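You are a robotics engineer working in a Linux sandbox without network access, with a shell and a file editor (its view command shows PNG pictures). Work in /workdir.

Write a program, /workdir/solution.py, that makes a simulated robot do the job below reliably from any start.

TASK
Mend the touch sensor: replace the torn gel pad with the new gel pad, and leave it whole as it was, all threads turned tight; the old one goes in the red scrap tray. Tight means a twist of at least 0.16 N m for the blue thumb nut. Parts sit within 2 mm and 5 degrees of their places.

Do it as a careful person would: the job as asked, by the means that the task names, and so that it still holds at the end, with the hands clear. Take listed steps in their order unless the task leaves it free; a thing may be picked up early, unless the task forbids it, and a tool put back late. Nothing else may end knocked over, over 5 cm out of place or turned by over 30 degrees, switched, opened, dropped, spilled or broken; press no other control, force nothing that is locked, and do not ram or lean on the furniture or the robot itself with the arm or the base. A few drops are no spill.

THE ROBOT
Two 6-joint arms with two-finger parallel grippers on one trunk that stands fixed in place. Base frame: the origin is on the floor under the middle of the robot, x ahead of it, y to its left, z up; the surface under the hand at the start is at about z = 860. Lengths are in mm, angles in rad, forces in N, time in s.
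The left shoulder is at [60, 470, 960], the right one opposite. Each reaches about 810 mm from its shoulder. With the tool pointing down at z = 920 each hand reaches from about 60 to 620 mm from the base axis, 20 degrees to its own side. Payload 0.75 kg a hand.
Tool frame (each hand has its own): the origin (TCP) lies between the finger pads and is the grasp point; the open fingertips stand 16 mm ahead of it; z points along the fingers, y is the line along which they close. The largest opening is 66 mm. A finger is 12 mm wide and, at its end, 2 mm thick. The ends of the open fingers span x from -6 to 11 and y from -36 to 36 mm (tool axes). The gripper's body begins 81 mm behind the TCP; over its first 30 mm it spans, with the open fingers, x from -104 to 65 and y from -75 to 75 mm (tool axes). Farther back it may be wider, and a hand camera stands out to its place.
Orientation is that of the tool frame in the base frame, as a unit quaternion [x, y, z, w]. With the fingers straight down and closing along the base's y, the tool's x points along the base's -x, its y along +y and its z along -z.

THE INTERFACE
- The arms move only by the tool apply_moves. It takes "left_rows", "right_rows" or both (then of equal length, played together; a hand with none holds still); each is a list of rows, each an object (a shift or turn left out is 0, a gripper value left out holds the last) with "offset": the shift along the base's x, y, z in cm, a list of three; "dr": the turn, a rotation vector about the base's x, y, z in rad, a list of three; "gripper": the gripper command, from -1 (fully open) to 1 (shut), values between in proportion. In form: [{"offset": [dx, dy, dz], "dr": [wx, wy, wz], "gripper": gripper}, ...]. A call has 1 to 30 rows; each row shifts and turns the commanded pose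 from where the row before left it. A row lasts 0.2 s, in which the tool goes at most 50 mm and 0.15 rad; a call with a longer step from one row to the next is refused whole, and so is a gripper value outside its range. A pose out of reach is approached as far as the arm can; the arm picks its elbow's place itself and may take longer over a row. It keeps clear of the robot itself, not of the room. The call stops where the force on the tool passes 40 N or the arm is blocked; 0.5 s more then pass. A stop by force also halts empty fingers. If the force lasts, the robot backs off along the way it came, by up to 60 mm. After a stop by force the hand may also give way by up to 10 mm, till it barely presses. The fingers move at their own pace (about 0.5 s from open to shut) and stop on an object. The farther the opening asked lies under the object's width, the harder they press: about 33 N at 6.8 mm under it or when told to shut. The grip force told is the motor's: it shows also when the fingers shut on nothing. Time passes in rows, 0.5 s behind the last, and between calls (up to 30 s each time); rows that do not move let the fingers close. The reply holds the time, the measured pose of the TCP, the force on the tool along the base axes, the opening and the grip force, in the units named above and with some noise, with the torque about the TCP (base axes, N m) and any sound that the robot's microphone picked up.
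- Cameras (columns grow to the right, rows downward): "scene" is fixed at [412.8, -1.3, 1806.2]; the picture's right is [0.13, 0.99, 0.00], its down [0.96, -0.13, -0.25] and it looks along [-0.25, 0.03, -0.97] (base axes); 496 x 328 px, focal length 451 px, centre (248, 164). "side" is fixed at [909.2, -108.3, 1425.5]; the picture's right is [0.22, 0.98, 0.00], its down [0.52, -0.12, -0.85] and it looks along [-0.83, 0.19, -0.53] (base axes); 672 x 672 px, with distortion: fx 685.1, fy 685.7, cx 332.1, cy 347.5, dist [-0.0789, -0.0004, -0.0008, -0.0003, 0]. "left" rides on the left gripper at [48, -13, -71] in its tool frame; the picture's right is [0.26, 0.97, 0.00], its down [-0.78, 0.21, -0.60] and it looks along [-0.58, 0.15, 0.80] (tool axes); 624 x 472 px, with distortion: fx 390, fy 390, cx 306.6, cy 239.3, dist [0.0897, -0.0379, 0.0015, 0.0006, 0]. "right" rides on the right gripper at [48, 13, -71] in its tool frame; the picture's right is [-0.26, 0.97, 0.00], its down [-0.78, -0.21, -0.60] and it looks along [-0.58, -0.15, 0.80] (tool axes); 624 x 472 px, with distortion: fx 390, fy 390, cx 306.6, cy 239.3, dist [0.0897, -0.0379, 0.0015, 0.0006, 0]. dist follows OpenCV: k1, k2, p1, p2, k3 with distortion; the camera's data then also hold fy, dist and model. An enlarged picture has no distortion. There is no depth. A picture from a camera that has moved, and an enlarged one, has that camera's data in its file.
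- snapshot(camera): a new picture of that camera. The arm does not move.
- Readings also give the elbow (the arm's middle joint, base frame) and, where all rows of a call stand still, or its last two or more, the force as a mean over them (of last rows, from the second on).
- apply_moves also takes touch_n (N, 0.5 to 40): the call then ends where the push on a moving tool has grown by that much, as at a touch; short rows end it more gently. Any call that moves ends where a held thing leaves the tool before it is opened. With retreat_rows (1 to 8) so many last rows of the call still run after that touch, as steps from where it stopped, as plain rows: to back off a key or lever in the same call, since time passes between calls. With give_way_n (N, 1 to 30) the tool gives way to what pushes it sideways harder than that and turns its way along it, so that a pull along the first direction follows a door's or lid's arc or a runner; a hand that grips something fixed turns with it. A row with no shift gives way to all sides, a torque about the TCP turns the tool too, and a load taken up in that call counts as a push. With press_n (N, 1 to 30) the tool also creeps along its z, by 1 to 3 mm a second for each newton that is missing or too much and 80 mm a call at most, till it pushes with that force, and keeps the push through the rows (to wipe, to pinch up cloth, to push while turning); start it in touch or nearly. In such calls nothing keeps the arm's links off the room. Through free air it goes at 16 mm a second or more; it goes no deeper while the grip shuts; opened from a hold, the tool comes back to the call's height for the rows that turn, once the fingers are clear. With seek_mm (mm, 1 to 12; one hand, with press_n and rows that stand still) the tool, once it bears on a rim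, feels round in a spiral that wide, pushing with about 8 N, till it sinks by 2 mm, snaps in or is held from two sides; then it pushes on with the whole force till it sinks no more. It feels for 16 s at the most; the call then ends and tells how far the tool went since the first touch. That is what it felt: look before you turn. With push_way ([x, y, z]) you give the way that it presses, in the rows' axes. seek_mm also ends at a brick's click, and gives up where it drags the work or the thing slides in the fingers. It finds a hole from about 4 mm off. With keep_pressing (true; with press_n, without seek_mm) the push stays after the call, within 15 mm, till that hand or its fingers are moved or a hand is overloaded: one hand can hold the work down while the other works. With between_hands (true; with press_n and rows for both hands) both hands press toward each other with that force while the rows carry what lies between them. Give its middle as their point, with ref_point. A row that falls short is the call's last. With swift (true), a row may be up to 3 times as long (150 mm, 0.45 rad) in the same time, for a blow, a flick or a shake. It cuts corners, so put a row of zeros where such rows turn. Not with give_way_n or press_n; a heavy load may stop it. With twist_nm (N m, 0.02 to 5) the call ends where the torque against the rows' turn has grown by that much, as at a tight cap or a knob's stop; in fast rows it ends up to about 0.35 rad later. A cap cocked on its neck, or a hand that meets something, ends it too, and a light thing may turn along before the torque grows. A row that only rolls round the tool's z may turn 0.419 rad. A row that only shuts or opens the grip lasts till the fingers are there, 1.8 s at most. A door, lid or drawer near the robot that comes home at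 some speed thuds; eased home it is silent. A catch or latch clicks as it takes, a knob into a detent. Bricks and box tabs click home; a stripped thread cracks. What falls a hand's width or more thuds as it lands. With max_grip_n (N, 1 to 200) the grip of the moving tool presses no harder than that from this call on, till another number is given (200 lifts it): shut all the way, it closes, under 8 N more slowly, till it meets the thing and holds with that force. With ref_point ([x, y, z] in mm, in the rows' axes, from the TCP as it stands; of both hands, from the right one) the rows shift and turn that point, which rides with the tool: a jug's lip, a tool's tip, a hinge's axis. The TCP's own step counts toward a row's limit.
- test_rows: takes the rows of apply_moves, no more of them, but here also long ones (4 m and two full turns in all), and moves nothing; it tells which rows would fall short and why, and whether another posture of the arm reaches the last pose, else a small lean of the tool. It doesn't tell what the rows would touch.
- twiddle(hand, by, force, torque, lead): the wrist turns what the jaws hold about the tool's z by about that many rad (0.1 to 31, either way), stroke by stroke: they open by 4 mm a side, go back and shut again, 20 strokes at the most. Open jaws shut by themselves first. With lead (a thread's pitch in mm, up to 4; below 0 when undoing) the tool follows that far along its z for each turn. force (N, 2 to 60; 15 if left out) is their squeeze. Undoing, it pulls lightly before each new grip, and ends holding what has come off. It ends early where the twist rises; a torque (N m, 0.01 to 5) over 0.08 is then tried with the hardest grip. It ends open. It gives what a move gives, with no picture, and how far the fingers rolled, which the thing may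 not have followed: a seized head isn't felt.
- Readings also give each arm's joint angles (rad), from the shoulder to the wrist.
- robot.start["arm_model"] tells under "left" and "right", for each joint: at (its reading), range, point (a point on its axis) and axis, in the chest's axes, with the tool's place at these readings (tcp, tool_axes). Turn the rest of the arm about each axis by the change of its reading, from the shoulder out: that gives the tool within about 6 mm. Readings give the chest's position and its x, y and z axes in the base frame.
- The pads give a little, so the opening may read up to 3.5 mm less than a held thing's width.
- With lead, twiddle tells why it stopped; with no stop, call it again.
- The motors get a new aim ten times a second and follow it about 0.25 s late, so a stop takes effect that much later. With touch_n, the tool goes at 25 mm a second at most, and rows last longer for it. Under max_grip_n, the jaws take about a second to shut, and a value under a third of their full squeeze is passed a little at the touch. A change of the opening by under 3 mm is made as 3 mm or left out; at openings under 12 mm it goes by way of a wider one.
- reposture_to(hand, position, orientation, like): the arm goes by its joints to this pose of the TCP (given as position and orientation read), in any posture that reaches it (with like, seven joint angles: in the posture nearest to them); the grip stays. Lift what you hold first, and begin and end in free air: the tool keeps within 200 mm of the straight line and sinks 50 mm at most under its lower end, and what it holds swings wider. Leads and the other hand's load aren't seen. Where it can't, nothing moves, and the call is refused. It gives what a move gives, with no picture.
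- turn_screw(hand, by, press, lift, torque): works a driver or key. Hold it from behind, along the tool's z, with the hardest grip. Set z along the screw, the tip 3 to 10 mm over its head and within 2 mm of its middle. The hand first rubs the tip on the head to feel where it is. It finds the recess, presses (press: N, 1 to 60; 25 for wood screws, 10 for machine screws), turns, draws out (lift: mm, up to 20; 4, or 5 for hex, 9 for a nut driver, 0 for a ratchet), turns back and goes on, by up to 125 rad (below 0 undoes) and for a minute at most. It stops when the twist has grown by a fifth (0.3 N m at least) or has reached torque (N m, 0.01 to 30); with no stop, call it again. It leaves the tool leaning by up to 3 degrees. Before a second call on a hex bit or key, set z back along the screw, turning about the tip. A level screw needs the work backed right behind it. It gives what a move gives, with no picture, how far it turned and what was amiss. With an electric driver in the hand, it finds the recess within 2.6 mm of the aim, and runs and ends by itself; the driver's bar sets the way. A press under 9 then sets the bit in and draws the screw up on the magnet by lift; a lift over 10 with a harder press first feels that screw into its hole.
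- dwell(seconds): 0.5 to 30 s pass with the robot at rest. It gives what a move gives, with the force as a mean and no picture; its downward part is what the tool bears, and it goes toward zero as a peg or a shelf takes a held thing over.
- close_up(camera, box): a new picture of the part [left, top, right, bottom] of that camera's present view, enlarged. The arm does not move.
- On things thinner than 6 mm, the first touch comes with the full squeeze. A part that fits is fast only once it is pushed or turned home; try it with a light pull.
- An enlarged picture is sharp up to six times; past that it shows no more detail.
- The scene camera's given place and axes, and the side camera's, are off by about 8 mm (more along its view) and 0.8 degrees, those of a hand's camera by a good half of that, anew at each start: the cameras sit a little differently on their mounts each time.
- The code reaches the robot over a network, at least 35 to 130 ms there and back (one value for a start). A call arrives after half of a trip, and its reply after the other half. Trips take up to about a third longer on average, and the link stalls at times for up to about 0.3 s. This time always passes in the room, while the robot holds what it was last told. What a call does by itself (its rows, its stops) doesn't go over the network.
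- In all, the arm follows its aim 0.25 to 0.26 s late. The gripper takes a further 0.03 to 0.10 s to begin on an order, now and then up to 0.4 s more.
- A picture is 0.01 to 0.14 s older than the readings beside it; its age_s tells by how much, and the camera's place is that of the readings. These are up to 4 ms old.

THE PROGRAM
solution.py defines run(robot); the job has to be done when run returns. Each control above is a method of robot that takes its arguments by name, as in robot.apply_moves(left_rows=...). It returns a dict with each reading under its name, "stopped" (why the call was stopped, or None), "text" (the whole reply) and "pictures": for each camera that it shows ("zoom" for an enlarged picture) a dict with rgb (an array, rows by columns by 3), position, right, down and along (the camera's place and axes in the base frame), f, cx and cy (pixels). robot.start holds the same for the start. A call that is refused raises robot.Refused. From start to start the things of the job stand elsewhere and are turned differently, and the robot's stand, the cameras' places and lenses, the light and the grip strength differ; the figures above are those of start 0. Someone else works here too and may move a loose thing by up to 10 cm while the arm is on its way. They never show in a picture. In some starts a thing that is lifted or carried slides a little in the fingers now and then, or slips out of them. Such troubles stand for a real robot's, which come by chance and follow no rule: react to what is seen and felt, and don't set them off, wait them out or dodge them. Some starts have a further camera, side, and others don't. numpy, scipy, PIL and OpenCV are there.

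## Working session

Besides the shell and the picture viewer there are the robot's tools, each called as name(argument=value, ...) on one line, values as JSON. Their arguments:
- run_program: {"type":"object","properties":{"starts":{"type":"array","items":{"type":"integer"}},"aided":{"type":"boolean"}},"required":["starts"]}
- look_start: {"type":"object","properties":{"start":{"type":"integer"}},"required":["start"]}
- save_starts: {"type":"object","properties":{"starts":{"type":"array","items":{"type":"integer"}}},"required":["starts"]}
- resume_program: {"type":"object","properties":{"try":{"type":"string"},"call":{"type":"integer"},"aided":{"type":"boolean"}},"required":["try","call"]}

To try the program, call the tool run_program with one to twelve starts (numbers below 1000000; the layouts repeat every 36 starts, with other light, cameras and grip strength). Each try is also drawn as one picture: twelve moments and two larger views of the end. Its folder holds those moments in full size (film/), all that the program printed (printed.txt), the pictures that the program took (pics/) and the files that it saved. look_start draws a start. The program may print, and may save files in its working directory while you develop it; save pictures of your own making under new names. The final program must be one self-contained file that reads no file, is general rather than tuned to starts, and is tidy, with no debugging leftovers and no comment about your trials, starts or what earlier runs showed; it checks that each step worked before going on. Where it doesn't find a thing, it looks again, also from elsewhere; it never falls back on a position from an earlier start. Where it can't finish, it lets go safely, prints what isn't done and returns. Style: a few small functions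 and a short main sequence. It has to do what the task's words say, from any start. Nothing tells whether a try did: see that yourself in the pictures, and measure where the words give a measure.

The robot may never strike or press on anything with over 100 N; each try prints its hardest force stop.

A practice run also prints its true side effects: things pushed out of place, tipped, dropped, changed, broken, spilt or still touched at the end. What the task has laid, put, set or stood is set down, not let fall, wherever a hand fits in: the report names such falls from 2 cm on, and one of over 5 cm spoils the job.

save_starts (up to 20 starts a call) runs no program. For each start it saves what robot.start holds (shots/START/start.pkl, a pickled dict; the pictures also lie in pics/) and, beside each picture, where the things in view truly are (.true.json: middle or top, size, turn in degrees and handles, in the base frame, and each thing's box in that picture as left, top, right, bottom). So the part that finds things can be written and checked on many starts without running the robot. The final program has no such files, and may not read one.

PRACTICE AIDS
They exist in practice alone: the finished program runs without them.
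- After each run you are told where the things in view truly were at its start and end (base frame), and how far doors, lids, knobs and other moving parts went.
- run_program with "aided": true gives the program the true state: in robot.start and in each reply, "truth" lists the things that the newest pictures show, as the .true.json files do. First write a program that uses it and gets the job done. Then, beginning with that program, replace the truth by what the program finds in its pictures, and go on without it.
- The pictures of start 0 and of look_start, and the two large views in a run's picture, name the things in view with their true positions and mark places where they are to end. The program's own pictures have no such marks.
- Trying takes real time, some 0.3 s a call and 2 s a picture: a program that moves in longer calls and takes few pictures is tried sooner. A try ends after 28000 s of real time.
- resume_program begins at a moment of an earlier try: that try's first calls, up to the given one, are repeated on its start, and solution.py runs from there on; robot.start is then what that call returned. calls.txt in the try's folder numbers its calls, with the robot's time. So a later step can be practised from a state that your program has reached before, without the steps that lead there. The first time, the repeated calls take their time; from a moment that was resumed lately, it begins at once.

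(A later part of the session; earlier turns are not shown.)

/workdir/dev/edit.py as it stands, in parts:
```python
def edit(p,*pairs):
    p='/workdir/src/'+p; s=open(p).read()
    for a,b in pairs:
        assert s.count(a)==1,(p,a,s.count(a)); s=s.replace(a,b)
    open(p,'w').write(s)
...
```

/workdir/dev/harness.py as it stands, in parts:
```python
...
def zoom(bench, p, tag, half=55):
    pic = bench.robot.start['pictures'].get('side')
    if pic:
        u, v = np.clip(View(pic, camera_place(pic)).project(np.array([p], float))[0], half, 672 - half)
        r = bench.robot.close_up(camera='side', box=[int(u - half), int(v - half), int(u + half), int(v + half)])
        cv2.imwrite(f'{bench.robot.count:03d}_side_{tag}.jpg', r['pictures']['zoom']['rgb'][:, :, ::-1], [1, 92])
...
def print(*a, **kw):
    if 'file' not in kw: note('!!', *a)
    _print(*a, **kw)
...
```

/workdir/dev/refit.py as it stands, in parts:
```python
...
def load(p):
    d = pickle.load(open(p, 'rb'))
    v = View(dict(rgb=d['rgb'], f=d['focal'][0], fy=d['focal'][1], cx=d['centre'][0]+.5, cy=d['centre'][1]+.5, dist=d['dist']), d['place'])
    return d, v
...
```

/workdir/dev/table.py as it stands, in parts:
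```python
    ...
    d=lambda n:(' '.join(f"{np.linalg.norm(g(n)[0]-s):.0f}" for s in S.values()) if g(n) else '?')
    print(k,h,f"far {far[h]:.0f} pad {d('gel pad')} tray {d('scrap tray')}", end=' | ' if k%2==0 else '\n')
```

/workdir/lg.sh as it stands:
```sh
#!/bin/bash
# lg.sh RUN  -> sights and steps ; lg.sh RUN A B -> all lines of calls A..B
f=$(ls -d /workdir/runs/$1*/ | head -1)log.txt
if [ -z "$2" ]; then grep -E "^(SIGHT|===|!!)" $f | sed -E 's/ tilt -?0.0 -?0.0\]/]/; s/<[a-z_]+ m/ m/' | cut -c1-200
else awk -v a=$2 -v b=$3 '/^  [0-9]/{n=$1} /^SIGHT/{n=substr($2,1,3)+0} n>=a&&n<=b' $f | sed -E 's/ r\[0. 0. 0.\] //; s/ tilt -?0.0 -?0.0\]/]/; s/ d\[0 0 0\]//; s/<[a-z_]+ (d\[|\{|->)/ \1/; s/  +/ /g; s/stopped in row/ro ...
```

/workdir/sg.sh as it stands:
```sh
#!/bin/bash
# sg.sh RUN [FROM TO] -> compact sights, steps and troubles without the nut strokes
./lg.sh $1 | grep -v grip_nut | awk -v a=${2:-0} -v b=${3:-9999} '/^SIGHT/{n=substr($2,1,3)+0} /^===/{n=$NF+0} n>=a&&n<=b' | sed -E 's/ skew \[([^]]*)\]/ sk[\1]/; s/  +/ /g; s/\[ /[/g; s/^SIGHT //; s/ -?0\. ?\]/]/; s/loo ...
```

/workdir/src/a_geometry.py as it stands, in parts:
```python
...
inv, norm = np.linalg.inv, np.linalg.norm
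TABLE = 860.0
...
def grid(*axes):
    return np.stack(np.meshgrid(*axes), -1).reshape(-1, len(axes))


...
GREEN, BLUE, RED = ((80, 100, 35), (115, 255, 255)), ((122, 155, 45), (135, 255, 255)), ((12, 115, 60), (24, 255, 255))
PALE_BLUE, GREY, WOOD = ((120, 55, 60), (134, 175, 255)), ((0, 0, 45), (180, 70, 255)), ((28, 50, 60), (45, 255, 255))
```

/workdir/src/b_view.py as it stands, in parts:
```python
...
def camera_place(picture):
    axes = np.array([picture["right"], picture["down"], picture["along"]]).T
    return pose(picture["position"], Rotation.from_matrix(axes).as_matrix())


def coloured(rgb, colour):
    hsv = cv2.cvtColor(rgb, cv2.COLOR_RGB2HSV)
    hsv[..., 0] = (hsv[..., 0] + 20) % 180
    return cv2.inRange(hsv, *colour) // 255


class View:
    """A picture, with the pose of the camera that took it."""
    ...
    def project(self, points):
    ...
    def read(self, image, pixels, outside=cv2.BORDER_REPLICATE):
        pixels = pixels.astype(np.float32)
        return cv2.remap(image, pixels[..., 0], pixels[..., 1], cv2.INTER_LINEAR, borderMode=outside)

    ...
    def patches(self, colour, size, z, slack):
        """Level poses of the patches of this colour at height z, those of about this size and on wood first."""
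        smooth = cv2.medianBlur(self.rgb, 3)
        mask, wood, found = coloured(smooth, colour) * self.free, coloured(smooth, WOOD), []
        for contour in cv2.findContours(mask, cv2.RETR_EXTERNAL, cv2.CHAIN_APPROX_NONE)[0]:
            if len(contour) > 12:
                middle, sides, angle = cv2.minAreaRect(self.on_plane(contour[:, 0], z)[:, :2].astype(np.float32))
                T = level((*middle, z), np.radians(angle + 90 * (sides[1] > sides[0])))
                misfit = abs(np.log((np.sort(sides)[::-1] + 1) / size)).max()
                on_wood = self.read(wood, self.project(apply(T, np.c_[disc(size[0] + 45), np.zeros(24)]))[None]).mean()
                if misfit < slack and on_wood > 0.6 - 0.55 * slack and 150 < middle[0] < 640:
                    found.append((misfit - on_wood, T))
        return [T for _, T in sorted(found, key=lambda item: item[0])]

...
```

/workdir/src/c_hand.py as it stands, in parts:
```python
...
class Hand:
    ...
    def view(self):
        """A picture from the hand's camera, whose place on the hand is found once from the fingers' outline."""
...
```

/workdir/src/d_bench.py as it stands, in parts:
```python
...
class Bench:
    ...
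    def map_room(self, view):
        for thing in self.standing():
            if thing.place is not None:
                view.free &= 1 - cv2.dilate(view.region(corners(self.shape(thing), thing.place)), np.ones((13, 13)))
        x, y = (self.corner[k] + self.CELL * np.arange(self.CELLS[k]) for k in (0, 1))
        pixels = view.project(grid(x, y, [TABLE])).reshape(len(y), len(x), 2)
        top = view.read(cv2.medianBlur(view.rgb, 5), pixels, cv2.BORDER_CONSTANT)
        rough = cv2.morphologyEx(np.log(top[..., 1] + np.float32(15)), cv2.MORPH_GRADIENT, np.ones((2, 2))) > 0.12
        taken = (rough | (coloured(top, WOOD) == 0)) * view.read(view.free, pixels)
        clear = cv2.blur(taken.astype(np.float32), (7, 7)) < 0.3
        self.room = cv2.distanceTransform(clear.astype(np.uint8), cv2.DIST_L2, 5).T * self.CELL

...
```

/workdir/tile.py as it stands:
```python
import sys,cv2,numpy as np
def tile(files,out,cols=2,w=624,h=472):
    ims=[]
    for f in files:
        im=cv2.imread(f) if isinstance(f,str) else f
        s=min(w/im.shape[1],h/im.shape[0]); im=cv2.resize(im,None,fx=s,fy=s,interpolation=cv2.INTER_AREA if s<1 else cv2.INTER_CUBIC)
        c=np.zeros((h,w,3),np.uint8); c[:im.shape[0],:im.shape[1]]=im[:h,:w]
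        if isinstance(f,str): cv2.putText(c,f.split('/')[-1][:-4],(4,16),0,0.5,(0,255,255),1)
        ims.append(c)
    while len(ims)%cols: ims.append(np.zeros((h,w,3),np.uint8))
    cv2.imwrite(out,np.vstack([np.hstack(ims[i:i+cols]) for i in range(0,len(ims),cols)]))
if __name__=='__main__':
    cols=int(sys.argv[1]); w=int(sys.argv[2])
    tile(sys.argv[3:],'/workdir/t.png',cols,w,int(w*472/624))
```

```bash
cd /workdir && python3 -c "
import json;d=json.load(open('shots/124/pics/000_scene.true.json'));print(str(d)[:700])"; cat > /tmp/t6.py <<'E'
exec(open('/workdir/dev/refit.py').read())
import os
rows=[]; ims=[]
for s in sorted(os.listdir('shots'),key=int):
    st=pickle.load(open(f'shots/{s}/start.pkl','rb')); p=st['pictures']['scene']; v=View(p,camera_place(p))
    pix=v.project(grid(np.arange(280,520,8),np.arange(-350,350,8),[TABLE]))
    c=v.read(v.rgb,pix[None])[0]; ok=v.read(v.free,pix[None],cv2.BORDER_CONSTANT)[0]>0
    m=np.median(c[ok],0).astype(np.uint8); h=cv2.cvtColor(m[None,None],cv2.COLOR_RGB2HSV)[0,0]
    rows.append((int(h[0])+20,h[1],h[2],s)); ims.append((int(h[0]),v.rgb[:,:,::-1].copy(),s))
a=np.array([r[:3] for r in rows],float); print(np.percentile(a,[0,5,25,50,75,95,100],axis=0).T)
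print(sorted(rows)[:4],sorted(rows)[-6:])
ims.sort(key=lambda x:x[0]); from tile import tile
sel=ims[:4]+ims[len(ims)//2:len(ims)//2+2]+ims[-6:]
for h,im,s in sel: cv2.putText(im,s,(4,20),0,.7,(0,255,255),2)
tile([i[1] for i in sel],'t.png',4,420,278)
E
PYTHONPATH=. python3 /tmp/t6.py
```

```text
{'time_s': 0.0, 'things': [{'name': 'sensor body', 'centre': [429.0, 95.0, 900.0], 'size': [125.0, 85.0, 81.0], 'yaw': -28.0, 'tilt': 0, 'foot_top_z': [860.0, 941.0], 'box': [197, 186, 250, 223]}, {'name': 'gel pad', 'centre': [484.0, 238.0, 873.0], 'size': [36.0, 30.0, 27.0], 'yaw': -79.0, 'tilt': 0, 'foot_top_z': [860.0, 887.0], 'box': [220, 259, 239, 279]}, {'name': 'bezel', 'centre': [429.0, 95.0, 930.0], 'size': [110.0, 44.0, 8.0], 'yaw': -28.0, 'tilt': 0, 'foot_top_z': [926.0, 934.0], 'box': [198, 194, 246, 214]}, {'name': 'blue thumb nut', 'centre': [391.0, 116.0, 940.0], 'size': [22.0, 22.0, 13.0], 'yaw': -28.0, 'tilt': 0, 'foot_top_z': [934.0, 947.0], 'box': [236, 200, 246, 209]}, {Traceback (most recent call last):
  File "/tmp/t6.py", line 1, in <module>
    exec(open('/workdir/dev/refit.py').read())
    ~~~~^^^^^^^^^^^^^^^^^^^^^^^^^^^^^^^^^^^^^^
  File "<string>", line 1, in <module>
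ModuleNotFoundError: No module named 'cv2'
```

View /workdir/t.png

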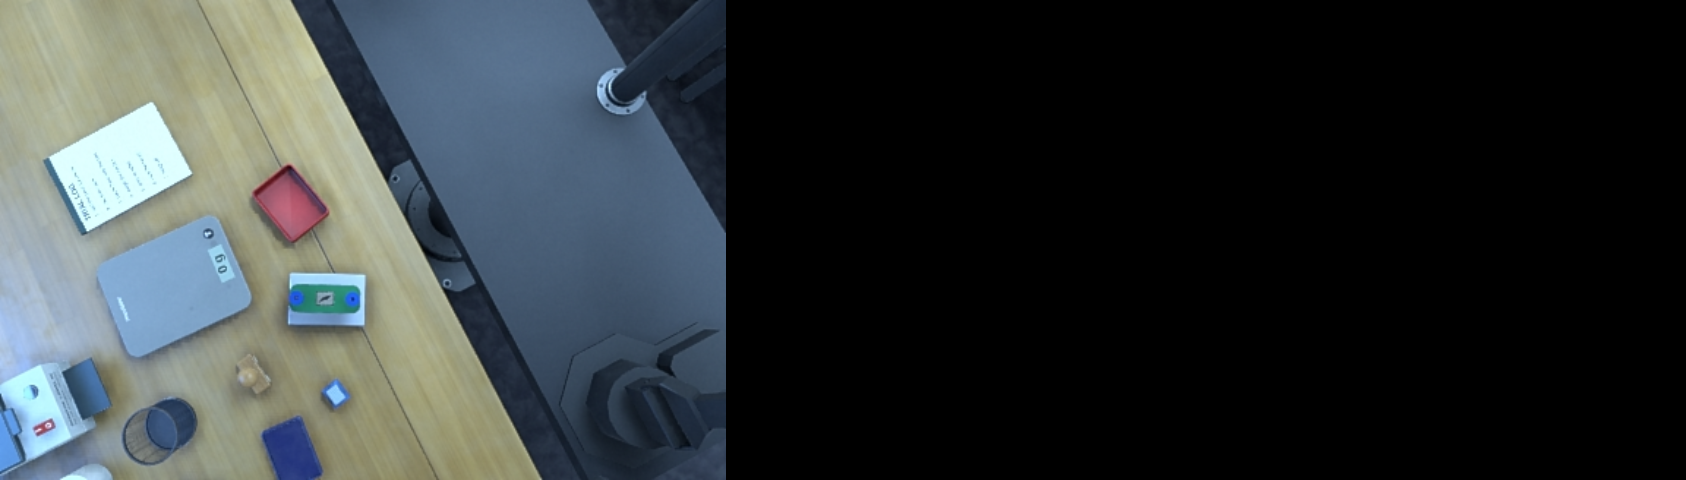

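```bash
cd /workdir && sed -i '1i import sys; sys.path.insert(0,"/workdir")' /tmp/t6.py && python3 /tmp/t6.py && echo ok
```

```text
[[ 30.   32.8  34.   35.   36.   37.   52. ]
 [ 45.   96.5 106.8 112.  117.2 128.  134. ]
 [122.  132.2 152.5 164.  176.2 205.  219. ]]
[(30, np.uint8(116), np.uint8(127), '14'), (32, np.uint8(97), np.uint8(171), '1017'), (32, np.uint8(102), np.uint8(130), '1040'), (32, np.uint8(107), np.uint8(122), '1008')] [(37, np.uint8(128), np.uint8(153), '1038'), (38, np.uint8(107), np.uint8(172), '10'), (38, np.uint8(108), np.uint8(134), '1065'), (38, np.uint8(111), np.uint8(158), '1077'), (38, np.uint8(125), np.uint8(196), '1076'), (52, np.uint8(45), np.uint8(153), '124')]
ok
```

View /workdir/t.png

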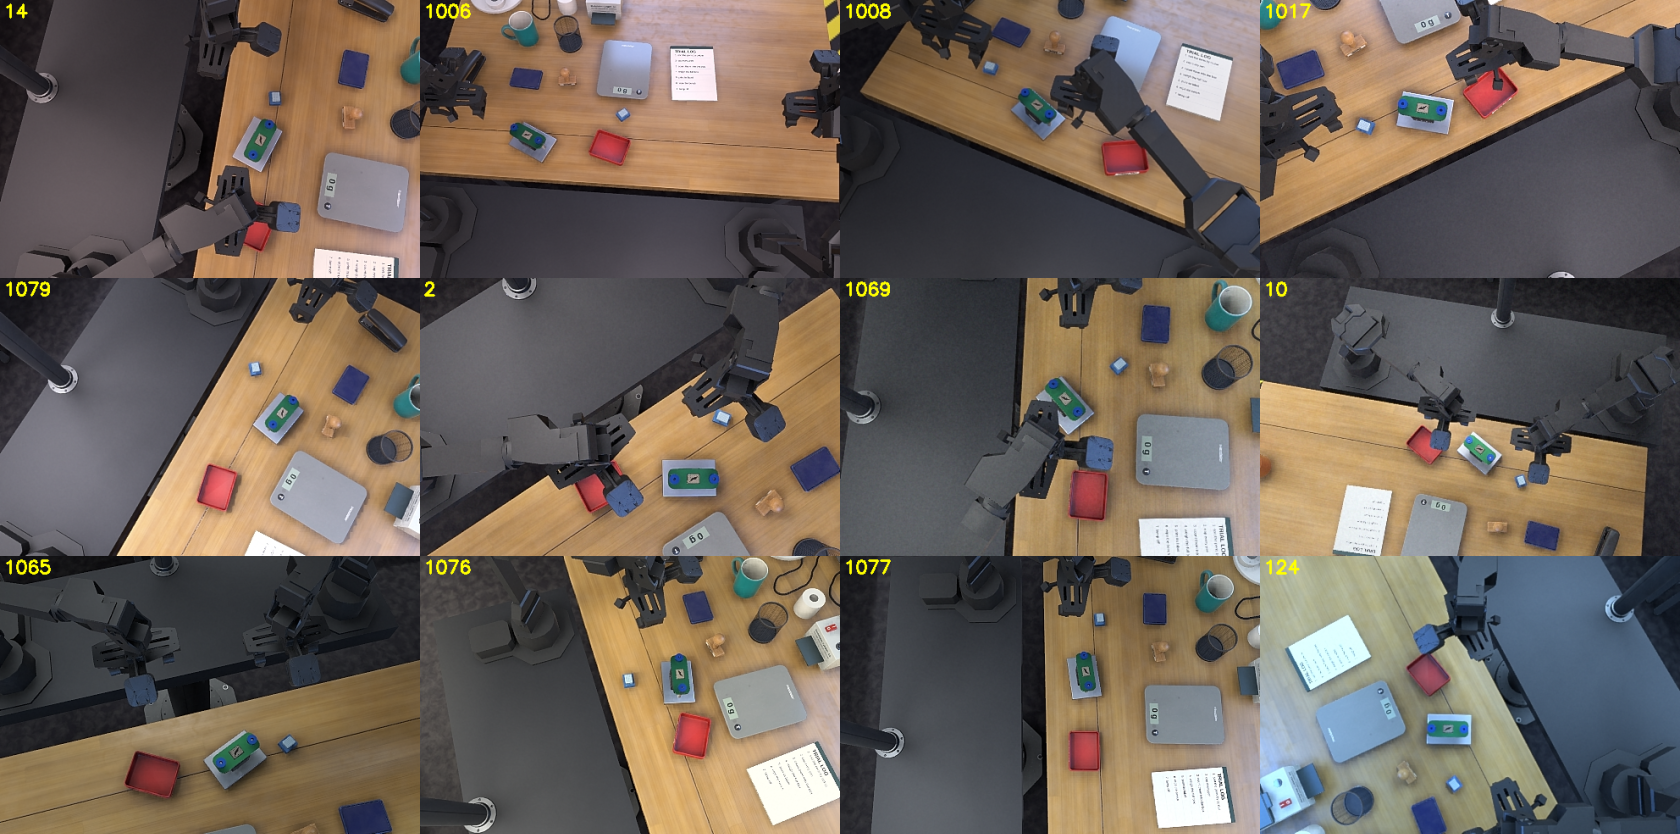

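```bash
cd /workdir && python3 - <<'E'
import sys; sys.path.insert(0,'dev')
from edit import *
edit('b_view.py',('''def coloured(rgb, colour):''','''def balanced(rgb):
    """The picture without its colour cast, judged by its most yellow tenth, which is the table's wood."""
    pixels = rgb[::4, ::4].reshape(-1, 3) + 1.0
    yellow = (pixels[:, :2].min(1) + 30) / (pixels[:, 2] + 30)
    gain = [1.33, 1, 0.66] / np.median(pixels[yellow >= np.quantile(yellow, 0.9)], 0)
    return (rgb * gain / gain[1]).clip(0, 255).astype(np.uint8)


def coloured(rgb, colour):'''),
('smooth = cv2.medianBlur(self.rgb, 3)','smooth = cv2.medianBlur(balanced(self.rgb), 3)'))
edit('d_bench.py',('cv2.medianBlur(view.rgb, 5)','cv2.medianBlur(balanced(view.rgb), 5)'))
E
cat > /tmp/t7.py <<'E'
exec(open('/workdir/dev/refit.py').read())
import os, json
def wood(rgb):
    pixels = rgb[::4, ::4].reshape(-1, 3) + 1.0
    yellow = (pixels[:, :2].min(1) + 30) / (pixels[:, 2] + 30)
    m=np.median(pixels[yellow >= np.quantile(yellow, 0.9)], 0); return m/m[1]
np.set_printoptions(precision=2)
W={c:[] for c in ('scene','left','right')}
for s in sorted(os.listdir('shots'),key=int):
    st=pickle.load(open(f'shots/{s}/start.pkl','rb'))
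    for c in W: W[c].append(wood(st['pictures'][c]['rgb']))
for c in W: print(c,np.percentile(W[c],[0,1,5,50,95,99,100],axis=0).T[[0,2]])
H=[wood(pickle.load(open(p,'rb'))['rgb']) for p in glob.glob('runs/028*/[0-9]*.pkl')]
print(len(H),np.percentile(H,[0,1,5,50,95,99,100],axis=0).T[[0,2]])
bal=balanced
F={'bezel':(GREEN,(110,44),73),'scrap tray':(RED,(110,85),20),'gel pad':(PALE_BLUE,(38,32),13)}
for mode in (0,1):
    balanced=bal if mode else (lambda x:x); res={k:[0,[],[]] for k in F}
    for s in sorted(os.listdir('shots'),key=int):
        st=pickle.load(open(f'shots/{s}/start.pkl','rb')); p=st['pictures']['scene']; v=View(p,camera_place(p))
        tr={t['name']:t for t in json.load(open(f'shots/{s}/pics/000_scene.true.json'))['things']}
        for k,(c,size,z) in F.items():
            if k not in tr: continue
            P=v.patches(c,size,TABLE+z,.55)
            if not P: res[k][1].append(s)
            elif norm(P[0][:2,3]-tr[k]['centre'][:2])>40: res[k][2].append(s)
            else: res[k][0]+=1
    print(mode,res)
E
python3 /tmp/t7.py
```

```text
scene [[1.   1.22 1.23 1.29 1.36 1.4  1.4 ]
 [0.58 0.58 0.6  0.65 0.7  0.72 0.79]]
left [[1.05 1.18 1.25 1.31 1.37 1.41 1.43]
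 [0.58 0.58 0.59 0.63 0.67 0.77 0.92]]
right [[1.18 1.21 1.24 1.29 1.36 1.38 1.43]
 [0.57 0.58 0.6  0.65 0.69 0.69 0.7 ]]
963 [[1.21 1.23 1.25 1.3  1.37 1.37 1.38]
 [0.58 0.59 0.6  0.64 0.72 0.74 0.77]]
0 {'bezel': [115, ['124'], []], 'scrap tray': [93, ['124'], []], 'gel pad': [113, ['3', '124', '1046'], []]}
1 {'bezel': [116, [], []], 'scrap tray': [94, [], []], 'gel pad': [111, ['3', '1003', '1044', '1046'], ['1029']]}
```

```bash
cd /workdir && sed -i 's/\[1.33, 1, 0.66\]/[1.3, 1, 0.65]/' src/b_view.py && python3 /tmp/t7.py | tail -1; cat > /tmp/t8.py <<'E'
exec(open('/workdir/dev/refit.py').read())
import json,os
ims=[];A=[]
for s in sorted(os.listdir('shots'),key=int):
    st=pickle.load(open(f'shots/{s}/start.pkl','rb')); p=st['pictures']['scene']; v=View(p,camera_place(p))
    t=[t for t in json.load(open(f'shots/{s}/pics/000_scene.true.json'))['things'] if t['name']=='gel pad']
    if not t: continue
    b=t[0]['box']; c=((b[0]+b[2])//2,(b[1]+b[3])//2)
    sm=cv2.medianBlur(balanced(v.rgb),3); m=coloured(sm,PALE_BLUE)
    if s in ('3','1003','1044','1046','1029','124','1','2'):
        cut=lambda im:cv2.resize(im[max(c[1]-20,0):c[1]+20,max(c[0]-20,0):c[0]+20],(200,200),interpolation=0)
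        ims.append(np.vstack([cut(sm[:,:,::-1]),cut(np.dstack([m*255]*3))])); print(s,end=' ')
    h=cv2.cvtColor(sm[b[1]:b[3],b[0]:b[2]],cv2.COLOR_RGB2HSV).reshape(-1,3).astype(int); h=h[(h[:,0]>85)&(h[:,0]<135)&(h[:,1]>35)]
    A.append(np.r_[np.percentile(h[:,0]+20,[20,80]),np.percentile(h[:,1],[20,80]),np.percentile(h[:,2],[20,80])])
print('\n',np.percentile(A,[0,5,50,95,100],axis=0))
cv2.imwrite('t.png',np.hstack(ims))
E
python3 /tmp/t8.py
```

```text
1 {'bezel': [116, [], []], 'scrap tray': [94, [], []], 'gel pad': [111, ['3', '1003', '1046'], ['1029', '1044']]}
1 2 3 124 1003 1029 1044 1046 
 [[121.8 128.   37.   87.   67.4 135. ]
 [123.  128.   41.8  94.6  87.3 162.2]
 [125.  130.   53.  117.3 118.5 201.5]
 [128.  132.   62.2 134.2 150.2 239.5]
 [131.  135.   70.  142.  164.  255. ]]
```

View /workdir/t.png

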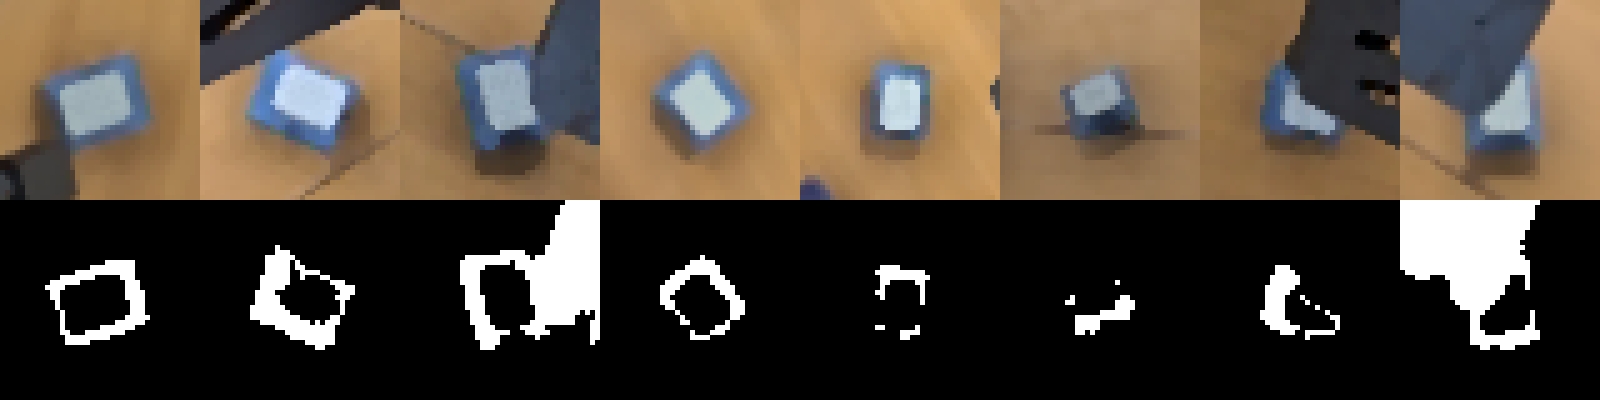

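```bash
cd /workdir && ls runs/028_start121/*pad*.jpg; python3 tile.py 3 520 $(ls runs/028_start121/*torn_pad*.jpg | head -3)
```

```text
runs/028_start121/339_torn_pad.jpg
runs/028_start121/348_torn_pad.jpg
runs/028_start121/353_torn_pad.jpg
runs/028_start121/374_torn_pad.jpg
runs/028_start121/378_torn_pad.jpg
runs/028_start121/383_torn_pad.jpg
runs/028_start121/406_torn_pad.jpg
runs/028_start121/411_new_pad.jpg
runs/028_start121/416_new_pad.jpg
runs/028_start121/446_seat_new_pad.jpg
```

View /workdir/t.png

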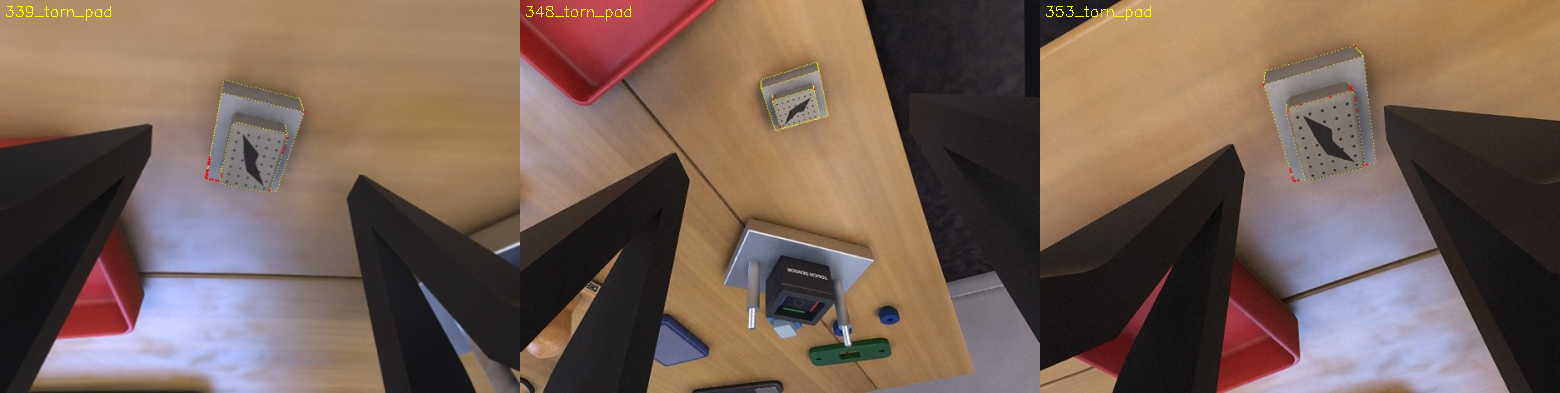

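```bash
cd /workdir && ./sg.sh 028_start130 480 900 | grep -B2 -A4 "!!" | cut -c1-170; echo; ./sg.sh 028_start131 300 900 | grep -B2 -A3 "!!" | cut -c1-170
```

```text
788_seat nut m 0.2 0.91 off [-0.3 1.7 0.7] tilt [-0.6 0.2]
788_seat nut m 0.66 0.97 off [-1. 2. 1.8] tilt [-0.1 0.2]
!! Trouble: the nut does not sit in its place
792_nut look<hunt m [0.96, 0.44, 0.72] [314.7 133.7 73.5 yaw 118.7] moved [1.3 1.8 -1.8] sk[-2. -0.6]
794_sensor look<pull_near m [0.72] [335.5 96.2 -0.9 yaw 118.8] moved [0.1 0.2 -0.4] sk[-2. -0.5]
848_sensor look<screw_on m [0.73] [334.7 96.9 -0.7 yaw 118.3] moved [2.5 1.4 0.2] sk[-2. -0.6]
848_seat nut m 0.24 1.0 off [-0.4 1.3 0.2] tilt [-0.5 0.6]
848_seat nut m 0.79 0.98 off [-0.9 1.7 1.4] tilt [0.2 0.6]
!! Trouble: the nut does not sit in its place
852_nut look<hunt m [0.97, 0.41, 0.73] [314.3 134.8 73.3 yaw 118.3] moved [1.1 1.6 -1.4] sk[-2. -0.6]
854_sensor look<pull_near m [0.72] [334.6 97.1 -1.2 yaw 118.3] moved [-0. 0.2 -0.5] sk[-2.1 -0.6]

400_sensor fit<attempt m [0.78] [399.3 105.5 -0.8 yaw 27.4] moved [0.7 0.5 -0.6] sk[1.9 0.2]
400_seat new pad m 0.5 0.78 off [0.2 0.4 6.3] tilt [4.4 -1.5]
!! Trouble: the new pad does not sit in its place
406_new_pad look<hunt m [0.84, 0.61, 0.59, 0.7] [395.1 103.2 54.2 yaw 27.8 tilt 8.7 3.8] moved [-4.2 -2.8 -1.3] sk[1.9 0.2]
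!! cpu 11.4 before jaws<rr<take
409_new_pad look<rr m [0.92] [395.1 102.4 54.0 yaw 27.7 tilt 9.3 4.0] moved [-0.1 -0.7 -0.2] sk[1.9 0.2]
414_new_pad rr<take m [0.89] [398.9 103.2 55.5 yaw 27.8 tilt 9.4 4.5] moved [3.8 0.7 1.5] sk[1.9 0.2]
426_sensor look<offer m [0.74, 0.98] [395.6 106.0 0.3 yaw 27.2] moved [-3.8 0.4 1.1] sk[1.4 -0.1] grip [-0.3 -0.7 25.9] tilt [0.3 2.9]
--
846_sensor look<screw_on m [0.75] [386.3 106.8 0.0 yaw 27.7] moved [-0.8 -8.8 0.2] sk[1. -1.1]
846_seat nut m 0.29 0.68 off [0.7 1.5 1.3] tilt [0.8 0.6]
!! Trouble: the nut does not sit in its place
850_nut look<hunt m [0.97, 0.35, 0.98] [348.2 86.8 74.0 yaw 27.7] moved [0.1 -1.6 -1.3] sk[1. -1.1]
852_sensor look<pull_near m [0.69, 0.69] [386.7 107.1 -0.1 yaw 27.7] moved [0.4 0.3 -0.1] sk[1.3 -0.7]
!! Trouble: the left hand stopped in row 3 (left hand): the held thing left the tool; the commanded pose is now the measured one
```

```bash
cd /workdir && python3 tile.py 2 800 runs/028_start130/848_sensor.jpg runs/028_start131/846_sensor.jpg; ./lg.sh 028_start131 850 885 | cut -c1-210; ./lg.sh 028_start130 | grep -E "SIGHT" | awk '{print $2,$5,$6}' | tail -32 | tr '\n' ';'
```

```text
SIGHT 850_nut look_over<hunt<recover m [0.97, 0.35, 0.98] [348.2 86.8 74.0 yaw 27.7] moved [ 0.1 -1.6 -1.3] skew [ 1. -1.1 -0. ]
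 851 t1010 l move<travel d[39.3 19. 2.4] r[-0.1 0. 0. ] -> p[373.3 130. 144.9] z[-2.1 2.1] q-0.26 f[-4.4 4.8 -1.8] tz0.00 w65.8 g0.0 
SIGHT 852_sensor look_over<pull_near<screw_on m [0.69, 0.69] [386.7 107.1 -0.1 yaw 27.7] moved [ 0.4 0.3 -0.1] skew [ 1.3 -0.7 -0. ]
 853 t1011 l jaws<grip_nut -> p[373.5 129.9 144.9] z[-2.1 2. ] q-0.27 f[-2.8 3. -0.4] tz0.01 w34.8 g0.1 
 854 t1013 l roll<grip_nut d[0. 0. 0.] r[ 2.2 -0.2 90. ] -> p[374.2 129.6 142.9] z[-3.7 1. ] q1.28 f[ 2.5 -2.9 2.1] tz0.01 w34.8 g0.0 
 855 t1014 l move<grip_nut d[-25.6 -42.5 -30. ] r[-0.5 0.1 -6.2] -> p[347.1 89.7 116.5] z[-3.7 1.2] q1.28 f[-3.3 4. -0.9] tz0.00 w34.8 g0.1 
SIGHT 856_sensor grip_nut<tighten<screw_on m [0.7] [391.4 105.9 0.1 yaw 28.1] moved [ 4.7 -1.1 0.2] skew [ 1.7 -0.4 -0. ]
 857 t1015 l glide<grip_nut d[ 3.6 -2.6 -18.7] -> p[351.1 84.4 101.7] z[-3.3 0.6] q1.28 f[-0.4 -0.9 1.9] tz0.04 w34.8 g0.0 
 858 t1016 l glide<grip_nut d[ 0.8 1.1 -11.3] -> p[352.3 86.7 89.8] z[-3.4 0.5] q1.27 f[ 0.6 -0.6 2.2] tz-0.02 w34.8 g0.0 
 859 t1017 l glide<grip_nut d[ 0. -0.5 -5.3] -> p[352.4 87. 85.4] z[-3.2 0.4] q1.27 f[ 0.9 -0.7 2.9] tz-0.02 w34.8 g0.1 
 860 t1018 l glide<grip_nut d[-0.1 -0.7 -4. ] -> p[353.1 86.1 81.3] z[-3.2 0.4] q1.27 f[0.6 0. 2.7] tz-0.02 w34.8 g0.1 
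 861 t1018 l glide<grip_nut d[-0.6 -0.1 -1.3] -> p[352.6 86.9 78.7] z[-3.4 0.6] q1.27 f[ 0.5 -0.8 1.5] tz-0.02 w34.8 g0.2 
 862 t1019 l jaws<shut_on<grip_nut{'max_grip_n': 200} -> p[352.6 86.5 78.7] z[-3.4 0.5] q1.27 f[ 1.2 -0.6 2.9] tz-0.02 w19.9 g32.9 
 863 t1020 l roll<stroke d[0. 0. 0.] r[ -0.3 -0.1 -11.5] -> p[351.2 86.1 78.5] z[-3.5 0.6] q1.11 f[-4.4 4. 1.7] tz0.34 w20.2 g32.9 
 864 t1021 l jaws<grip_nut -> p[351. 86.4 75.9] z[-3.6 0.8] q1.07 f[-2.9 4. -1.2] tz0.01 w35.2 g0.1 
 865 t1023 l back_off<grip_nut d[ 0. 0. 34.2] -> p[351. 86.9 101.5] z[-4.1 1.5] q1.07 f[-1.1 3.1 -2.4] tz-0.01 w35.2 g0.0 
 866 t1024 l roll<grip_nut d[0. 0. 0.] r[ 0.3 0.1 13. ] -> p[350.6 86.6 102.3] z[-4.2 1.5] q1.29 f[-1.6 1. -1.1] tz0.00 w35.2 g0.1 
 867 t1025 l move<grip_nut d[78.7 39.6 0. ] r[-0.6 0.1 8.5] -> p[429.3 127.1 109.8] z[-3.4 -0.5] q1.28 f[-4. 4.2 -1.7] tz0.02 w35.2 g0.2 
SIGHT 868_sensor grip_nut<tighten<screw_on m [0.66] [387.5 115.6 0.4 yaw 27.9] moved [-3.9 9.7 0.2] skew [ 1.9 0.3 -0. ]
 869 t1026 l glide<grip_nut d[ -2.8 4.7 -15.2] -> p[426.9 129. 87.6] z[-4. -0.1] q1.27 f[ 5.5 -4.3 1.5] tz-0.02 w35.2 g0.1 
 870 t1027 l glide<grip_nut d[-1.1 3.3 0. ] -> p[426.3 131.9 82.9] z[-4.5 0.3] q1.27 f[ 6.3 -6.3 1.2] tz0.00 w35.2 g0.1 
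 871 t1028 l glide<grip_nut d[-0.7 1.3 0. ] -> p[425.5 133. 83. ] z[-4.5 0.3] q1.27 f[ 6.1 -5.8 1.4] tz0.01 w35.2 g0.1 
 872 t1029 l glide<grip_nut d[-0.1 0.5 -2.4] -> p[425.6 133.6 81. ] z[-4.5 0.3] q1.27 f[ 6.7 -5.6 -0.4] tz0.00 w35.2 g0.0 
 873 t1029 l glide<grip_nut d[-0.2 0.1 -1. ] -> p[425.8 133.9 80.5] z[-4.3 0.2] q1.27 f[ 6.5 -4.6 1.1] tz0.01 w35.2 g0.0 
 874 t1030 l jaws<shut_on<grip_nut{'max_grip_n': 200} -> p[425.3 134.2 80.6] z[-4.3 0.2] q1.27 f[ 1.4 -2. 0.5] tz-0.01 w19.9 g32.9 
 875 t1032 l roll<stroke d[0. 0. 0.] r[ -0.3 -0.2 -11.5] -> p[425.4 134.4 80.7] z[-4.4 0.3] q1.10 f[ 6. -4.9 0.6] tz0.31 w19.9 g33.1 
 876 t1032 l jaws<grip_nut -> p[425.4 134.5 80.8] z[-4.5 0.2] q1.07 f[ 5.3 -2.5 -0.8] tz0.01 w34.9 g0.0 
 877 t1034 l back_off<grip_nut d[ 0. 0. 29.6] -> p[425.3 134.7 106.5] z[-4.7 0.4] q1.07 f[-0.2 0.2 -3.1] tz0.00 w34.9 g0.0 
 878 t1034 l roll<grip_nut d[0. 0. 0.] r[ 0.3 0.2 13.1] -> p[425.1 134.7 108.1] z[-4.8 0.5] q1.29 f[ 1.3 -1.2 -1.4] tz0.02 w34.9 g0.0 
 879 t1036 l move<grip_nut d[-75.6 -39.2 0. ] r[ -0.7 -0.5 -10.9] -> p[349.9 95.4 111.3] z[-3.9 0.3] q1.27 f[ 4.5 -5.9 1.2] tz-0.01 w34.9 g0.0 
SIGHT 880_sensor grip_nut<tighten<screw_on m [0.7] [390.9 106.6 -0.0 yaw 28.0] moved [ 3.3 -9.1 -0.4] skew [ 1.7 -0.2 -0. ]
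 881 t1037 l glide<grip_nut d[ 1.3 -6.2 -16.2] -> p[352.9 91.2 108.2] z[-3.1 -0.8] q1.27 f[-0.6 0.2 1. ] tz-0.01 w34.9 g0.0 
 882 t1038 l glide<grip_nut d[ -0.8 -3.2 -14.6] -> p[352.6 88.8 93.5] z[-3.1 -1. ] q1.27 f[ 0.3 -1.2 2.1] tz-0.03 w34.9 g0.1 
 883 t1039 l glide<grip_nut d[-0.5 -1.6 -7.3] -> p[352. 87.1 86.3] z[-3.1 -0.8] q1.28 f[-0.3 -0.6 2.1] tz0.00 w34.9 g0.1 
 884 t1040 l glide<grip_nut d[-0.1 -0.4 -4. ] -> p[351.6 86.3 81.8] z[-3.1 -1. ] q1.28 f[ 0.4 -0.6 1.6] tz-0.07 w34.9 g0.1 
 885 t1040 l glide<grip_nut d[ 0.2 0.2 -2.6] -> p[352.4 85.5 79.5] z[-3.1 -1. ] q1.28 f[ 0.7 -0.5 0.8] tz-0.01 w34.9 g0.0 
848_seat 0.24 1.0;848_seat 0.79 0.98;852_nut [0.97, 0.41,;854_sensor [0.72] [334.6;858_sensor [0.66] [332.5;869_sensor [0.62] [332.5;884_sensor [0.66] [332.3;899_sensor [0.61] [331.6;913_sensor [0.72] [334.0;913_seat 0.24 0.99;913_seat 0.79 0.98;917_nut [0.96, 0.41,;919_sensor [0.71] [333.6;923_sensor [0.65] [331.8;940_sensor [0.66] [330.7;954_sensor [0.68] [331.4;969_sensor [0.63] [330.4;985_sensor [0.75] [332.9;985_seat 0.2 0.93;985_seat 0.75 0.99;989_nut [0.97, 0.43,;991_sensor [0.72] [332.6;995_sensor [0.66] [331.4;1006_sensor [0.64] [330.5;1022_sensor [0.67] [330.8;1038_sensor [0.64] [329.9;1055_sensor [0.77] [332.3;1055_seat 0.24 0.88;1055_seat 0.74 0.98;1059_sensor [0.72] [329.9;1080_sensor [0.8] [331.6;1085_sensor [0.84] [330.3;
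```

View /workdir/t.png

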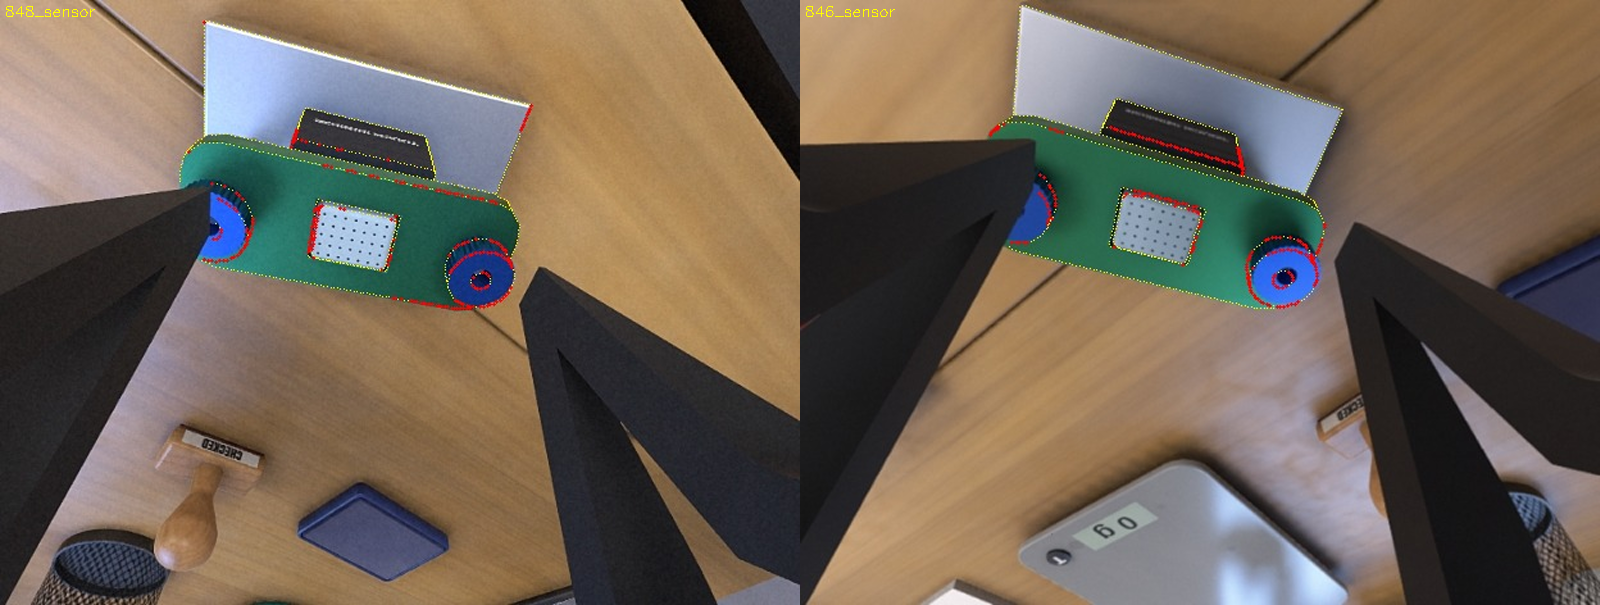

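```bash
cd /workdir && python3 - <<'E'
import glob,re,numpy as np
D={}
for f in sorted(glob.glob('runs/02[78]*/log.txt')):
    for l in open(f):
        m=re.match(r'SIGHT (\d+)_seat (.*) m ([\d.]+) ([\d.]+) off \[(.*?)\] tilt \[(.*?)\]',l)
        if m: D.setdefault(m[2],[]).append((round(float(np.linalg.norm(list(map(float,m[5].split())))),1),float(m[3]),float(m[4]),f[14:17].strip('/')))
for k,v in D.items(): print(k,len(v),'largest',sorted(v)[-9:],'\n   weakest',sorted(v,key=lambda x:x[2])[:4])
E
grep -B7 -A3 "left the tool" runs/028_start131/log.txt | grep -v '^!!' | tail -12 | cut -c1-200; echo; grep -B6 -A6 "passed its limit" runs/028_start137/log.txt | head -14| cut -c1-200
```

```text
new pad 16 largest [(0.7, 0.85, 0.93, '130'), (0.8, 0.84, 0.88, '137'), (0.8, 0.92, 0.98, '96'), (0.9, 0.81, 0.89, '117'), (1.0, 0.76, 0.84, '119'), (1.0, 0.89, 0.9, '126'), (1.1, 0.85, 0.85, '131'), (1.9, 0.71, 0.77, '73'), (6.3, 0.5, 0.78, '131')] 
   weakest [(1.9, 0.71, 0.77, '73'), (0.4, 0.73, 0.77, '123'), (6.3, 0.5, 0.78, '131'), (1.0, 0.76, 0.84, '119')]
bezel 15 largest [(0.2, 0.9, 0.9, '99'), (0.3, 0.89, 0.9, '86'), (0.3, 0.93, 0.94, '123'), (0.3, 0.95, 0.94, '118'), (0.4, 0.9, 0.92, '133'), (0.4, 0.92, 0.92, '73'), (0.4, 0.93, 0.96, '119'), (0.5, 0.91, 0.91, '130'), (1.1, 0.92, 0.93, '96')] 
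   weakest [(0.1, 0.83, 0.83, '131'), (0.2, 0.85, 0.88, '126'), (0.3, 0.89, 0.9, '86'), (0.2, 0.9, 0.9, '99')]
nut 69 largest [(1.9, 0.2, 0.91, '130'), (1.9, 0.98, 1.0, '130'), (2.0, 0.33, 0.96, '119'), (2.1, 0.29, 0.68, '131'), (2.2, 0.75, 0.99, '130'), (2.2, 0.79, 0.98, '130'), (2.4, 0.79, 0.98, '130'), (2.8, 0.9, 0.99, '96'), (2.9, 0.66, 0.97, '130')] 
   weakest [(0.5, 0.39, 0.64, '119'), (0.7, 0.62, 0.65, '123'), (2.1, 0.29, 0.68, '131'), (1.5, 0.34, 0.81, '126')]
--
  886 t1041 l glide<grip_nut<tighten d[-0.4  0.8  0. ] r[0. 0. 0.]  -> p[351.1  86.7  76.6] z[-3.3 -0.6] q1.28 f[ 0.9 -1.   1.9] tz-0.02 w34.9 g0.1 
  887 t1042 l jaws<shut_on<grip_nut d[0 0 0] r[0. 0. 0.] {'max_grip_n': 200} -> p[351.3  86.2  76.5] z[-3.1 -0.7] q1.28 f[ 2.1 -1.3  4. ] tz-0.02 w19.6 g33.0 
  888 t1043 l roll<stroke<tighten d[0. 0. 0.] r[ -0.2  -0.3 -11.5]  -> p[349.8  86.   76.6] z[-3.3 -0.6] q1.09 f[-2.4  1.9  3.5] tz0.08 w19.8 g32.8 
  889 t1044 l roll<stroke<tighten d[0. 0. 0.] r[ -0.2  -0.3 -11.5]  -> p[347.1  87.   76.7] z[-3.7 -0.1] q0.88 f[-4.   5.   4.8] tz0.05 w17.8 g32.9 
  890 t1046 l roll<stroke<tighten d[0. 0. 0.] r[ -0.2  -0.3 -11.5]  -> p[345.1  88.2  77. ] z[-4.   0.6] q0.71 f[-8.6  8.8  3.6] tz0.21 w16.6 g33.1 
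  891 t1047 l roll<stroke<tighten d[0. 0. 0.] r[-0.1 -0.2 -6.3]  -> p[345.   88.4  78. ] z[-3.7  0.8] q0.59 f[-7.7  9.2  9. ] tz0.14 w15.0 g32.8 
  892 t1048 l roll<stroke<tighten d[0. 0. 0.] r[ -0.2  -0.2 -10.3]  -> p[344.4  85.6  77.7] z[-3.3  0.5] q0.41 f[-5.6  4.6  6. ] tz0.17 w9.4 g33.0 
  893 t1049 l roll<stroke<tighten d[0. 0. 0.] r[-0.2 -0.2 -8.6]  -> p[343.9  87.2  77.8] z[-3.4  1. ] q0.26 f[-1.8  3.1  0.3] tz-0.03 w0.0 g25.9 stopped in row 3 (left hand): the held thing left the t
  895 t1051 l jaws<open_up<recover d[0 0 0] r[0. 0. 0.] {'max_grip_n': 200} -> p[343.8  87.1  77.9] z[-3.4  1. ] q0.26 f[-1.4  1.4 -0.3] tz0.02 w13.0 g0.0 
  896 t1053 l open_up<recover<attempt d[ 1.2 -1.1 35. ] r[0. 0. 0.]  -> p[344.8  86.  107.8] z[-3.6  1.5] q0.26 f[-1.8  2.8 -1.3] tz0.00 w13.0 g0.0 
  897 t1054 l jaws<open_up<recover d[0 0 0] r[0. 0. 0.]  -> p[344.8  86.  108. ] z[-3.6  1.5] q0.26 f[ 0.6 -1.3 -0.5] tz-0.03 w65.7 g0.1 

SIGHT 454_sensor offer<start_nut<screw_on m [0.99, 0.86] [410.4 154.7 1.0 yaw 116.2 tilt 0.0 0.0] moved [ 0.3 -0.5 -0. ] skew [ 3.2  2.1 -0.1] grip [-0.7  0.2 21.6] tilt [ 1.2 -0. ]
  455 t557 l offer<start_nut<screw_on d[0. 0. 0.] r[0.  0.  0.2]  -> p[391.5 193.6  99.1] z[-4.4 -3.7] q1.09 f[-3.1  2.1  0.3] tz0.00 w20.0 g32.4 
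  456 t558 l glide<offer<start_nut d[ 0.6 -0.6 -4.5] r[0. 0. 0.]  -> p[393.1 192.7  96.9] z[-4. -4.] q1.09 f[ 0.8 -0.7  2.4] tz-0.04 w20.0 g33.2 
  457 t558 l glide<offer<start_nut d[-0.5  0.1 -4. ] r[0. 0. 0.]  -> p[392.8 193.1  92.1] z[-4.2 -3.8] q1.09 f[ 0.7 -0.7  2.4] tz-0.01 w20.0 g32.6 
  458 t559 l glide<offer<start_nut d[-0.3 -0.2 -1.8] r[0. 0. 0.]  -> p[392.9 192.6  90.9] z[-4.  -3.9] q1.09 f[ 0.3 -0.6  1.6] tz-0.03 w20.0 g33.2 
  459 t561 l touch_down<start_nut<screw_on d[  0.    0.  -22.3] r[0. 0. 0.] {'touch_n': 5} -> p[391.9 193.   86.5] z[-4.4 -3.7] q1.09 f[-4.7  4.1 -4.5] tz-0.06 w19.8 g33.1 stopped in row 3 (left hand)
  460 t564 l roll<stroke<start_nut d[ 0.  0. -5.] r[  -9.5  -15.9 -224.8]  -> p[393.1 192.9  87. ] z[-3. -2.] q-0.94 f[-0.3  0.2 -0.7] tz-0.02 w19.8 g33.5 stops so far: 1, the hardest at 40 N | stoppe
!! Trouble: the left hand stopped in row 13 (left hand): the force on the tool passed its limit at 40 N (the readings are from after the stop); the commanded pose is now the measured one
  462 t566 l move<rise<recover d[ 0.  0. 44.] r[0.  0.  0.1]  -> p[391.5 194.2 121.9] z[-4.1 -1.2] q-0.94 f[ 0.5 -0.9 -3. ] tz-0.02 w19.8 g32.7 stops so far: 1, the hardest at 40 N
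  464 t569 l roll<travel<look_over d[0. 0. 0.] r[  6.5   4.3 122.9]  -> p[391.9 193.5 132.6] z[-3.5 -0.3] q1.22 f[-4.3  3.5 -2.5] tz0.03 w19.8 g33.1 stops so far: 1, the hardest at 40 N
  465 t570 l move<travel<look_over d[-19.4 -18.5   2.4] r[-1.9 -2.6 -5.3]  -> p[375.6 173.  128.9] z[-2.1 -1.4] q1.19 f[ 4.7 -4.   0.7] tz0.04 w19.8 g32.7 stops so far: 1, the hardest at 40 N
SIGHT 466_sensor look_over<offer<start_nut m [0.99, 0.74] [414.4 154.8 1.1 yaw 117.1 tilt 0.0 0.0] moved [4.  0.1 0.1] skew [ 3.9  0.6 -0. ] grip [ 0.6  0.  21.8] tilt [0.1 0.2]
  467 t572 l move<travel<offer d[ 19.8  20.3 -13. ] r[0.5 1.5 0.7]  -> p[395.6 194.  123.9] z[-2.3 -1.5] q1.14 f[-2.3  2.9  0.2] tz0.03 w19.8 g33.1 stops so far: 1, the hardest at 40 N
SIGHT 468_sensor offer<start_nut<screw_on m [1.0, 0.76] [412.7 156.0 0.9 yaw 116.9 tilt 0.0 0.0] moved [-1.8  1.2 -0.2] skew [ 3.7  1.3 -0. ] grip [ 0.7  0.  21.7] tilt [-0.1  0.1]
```

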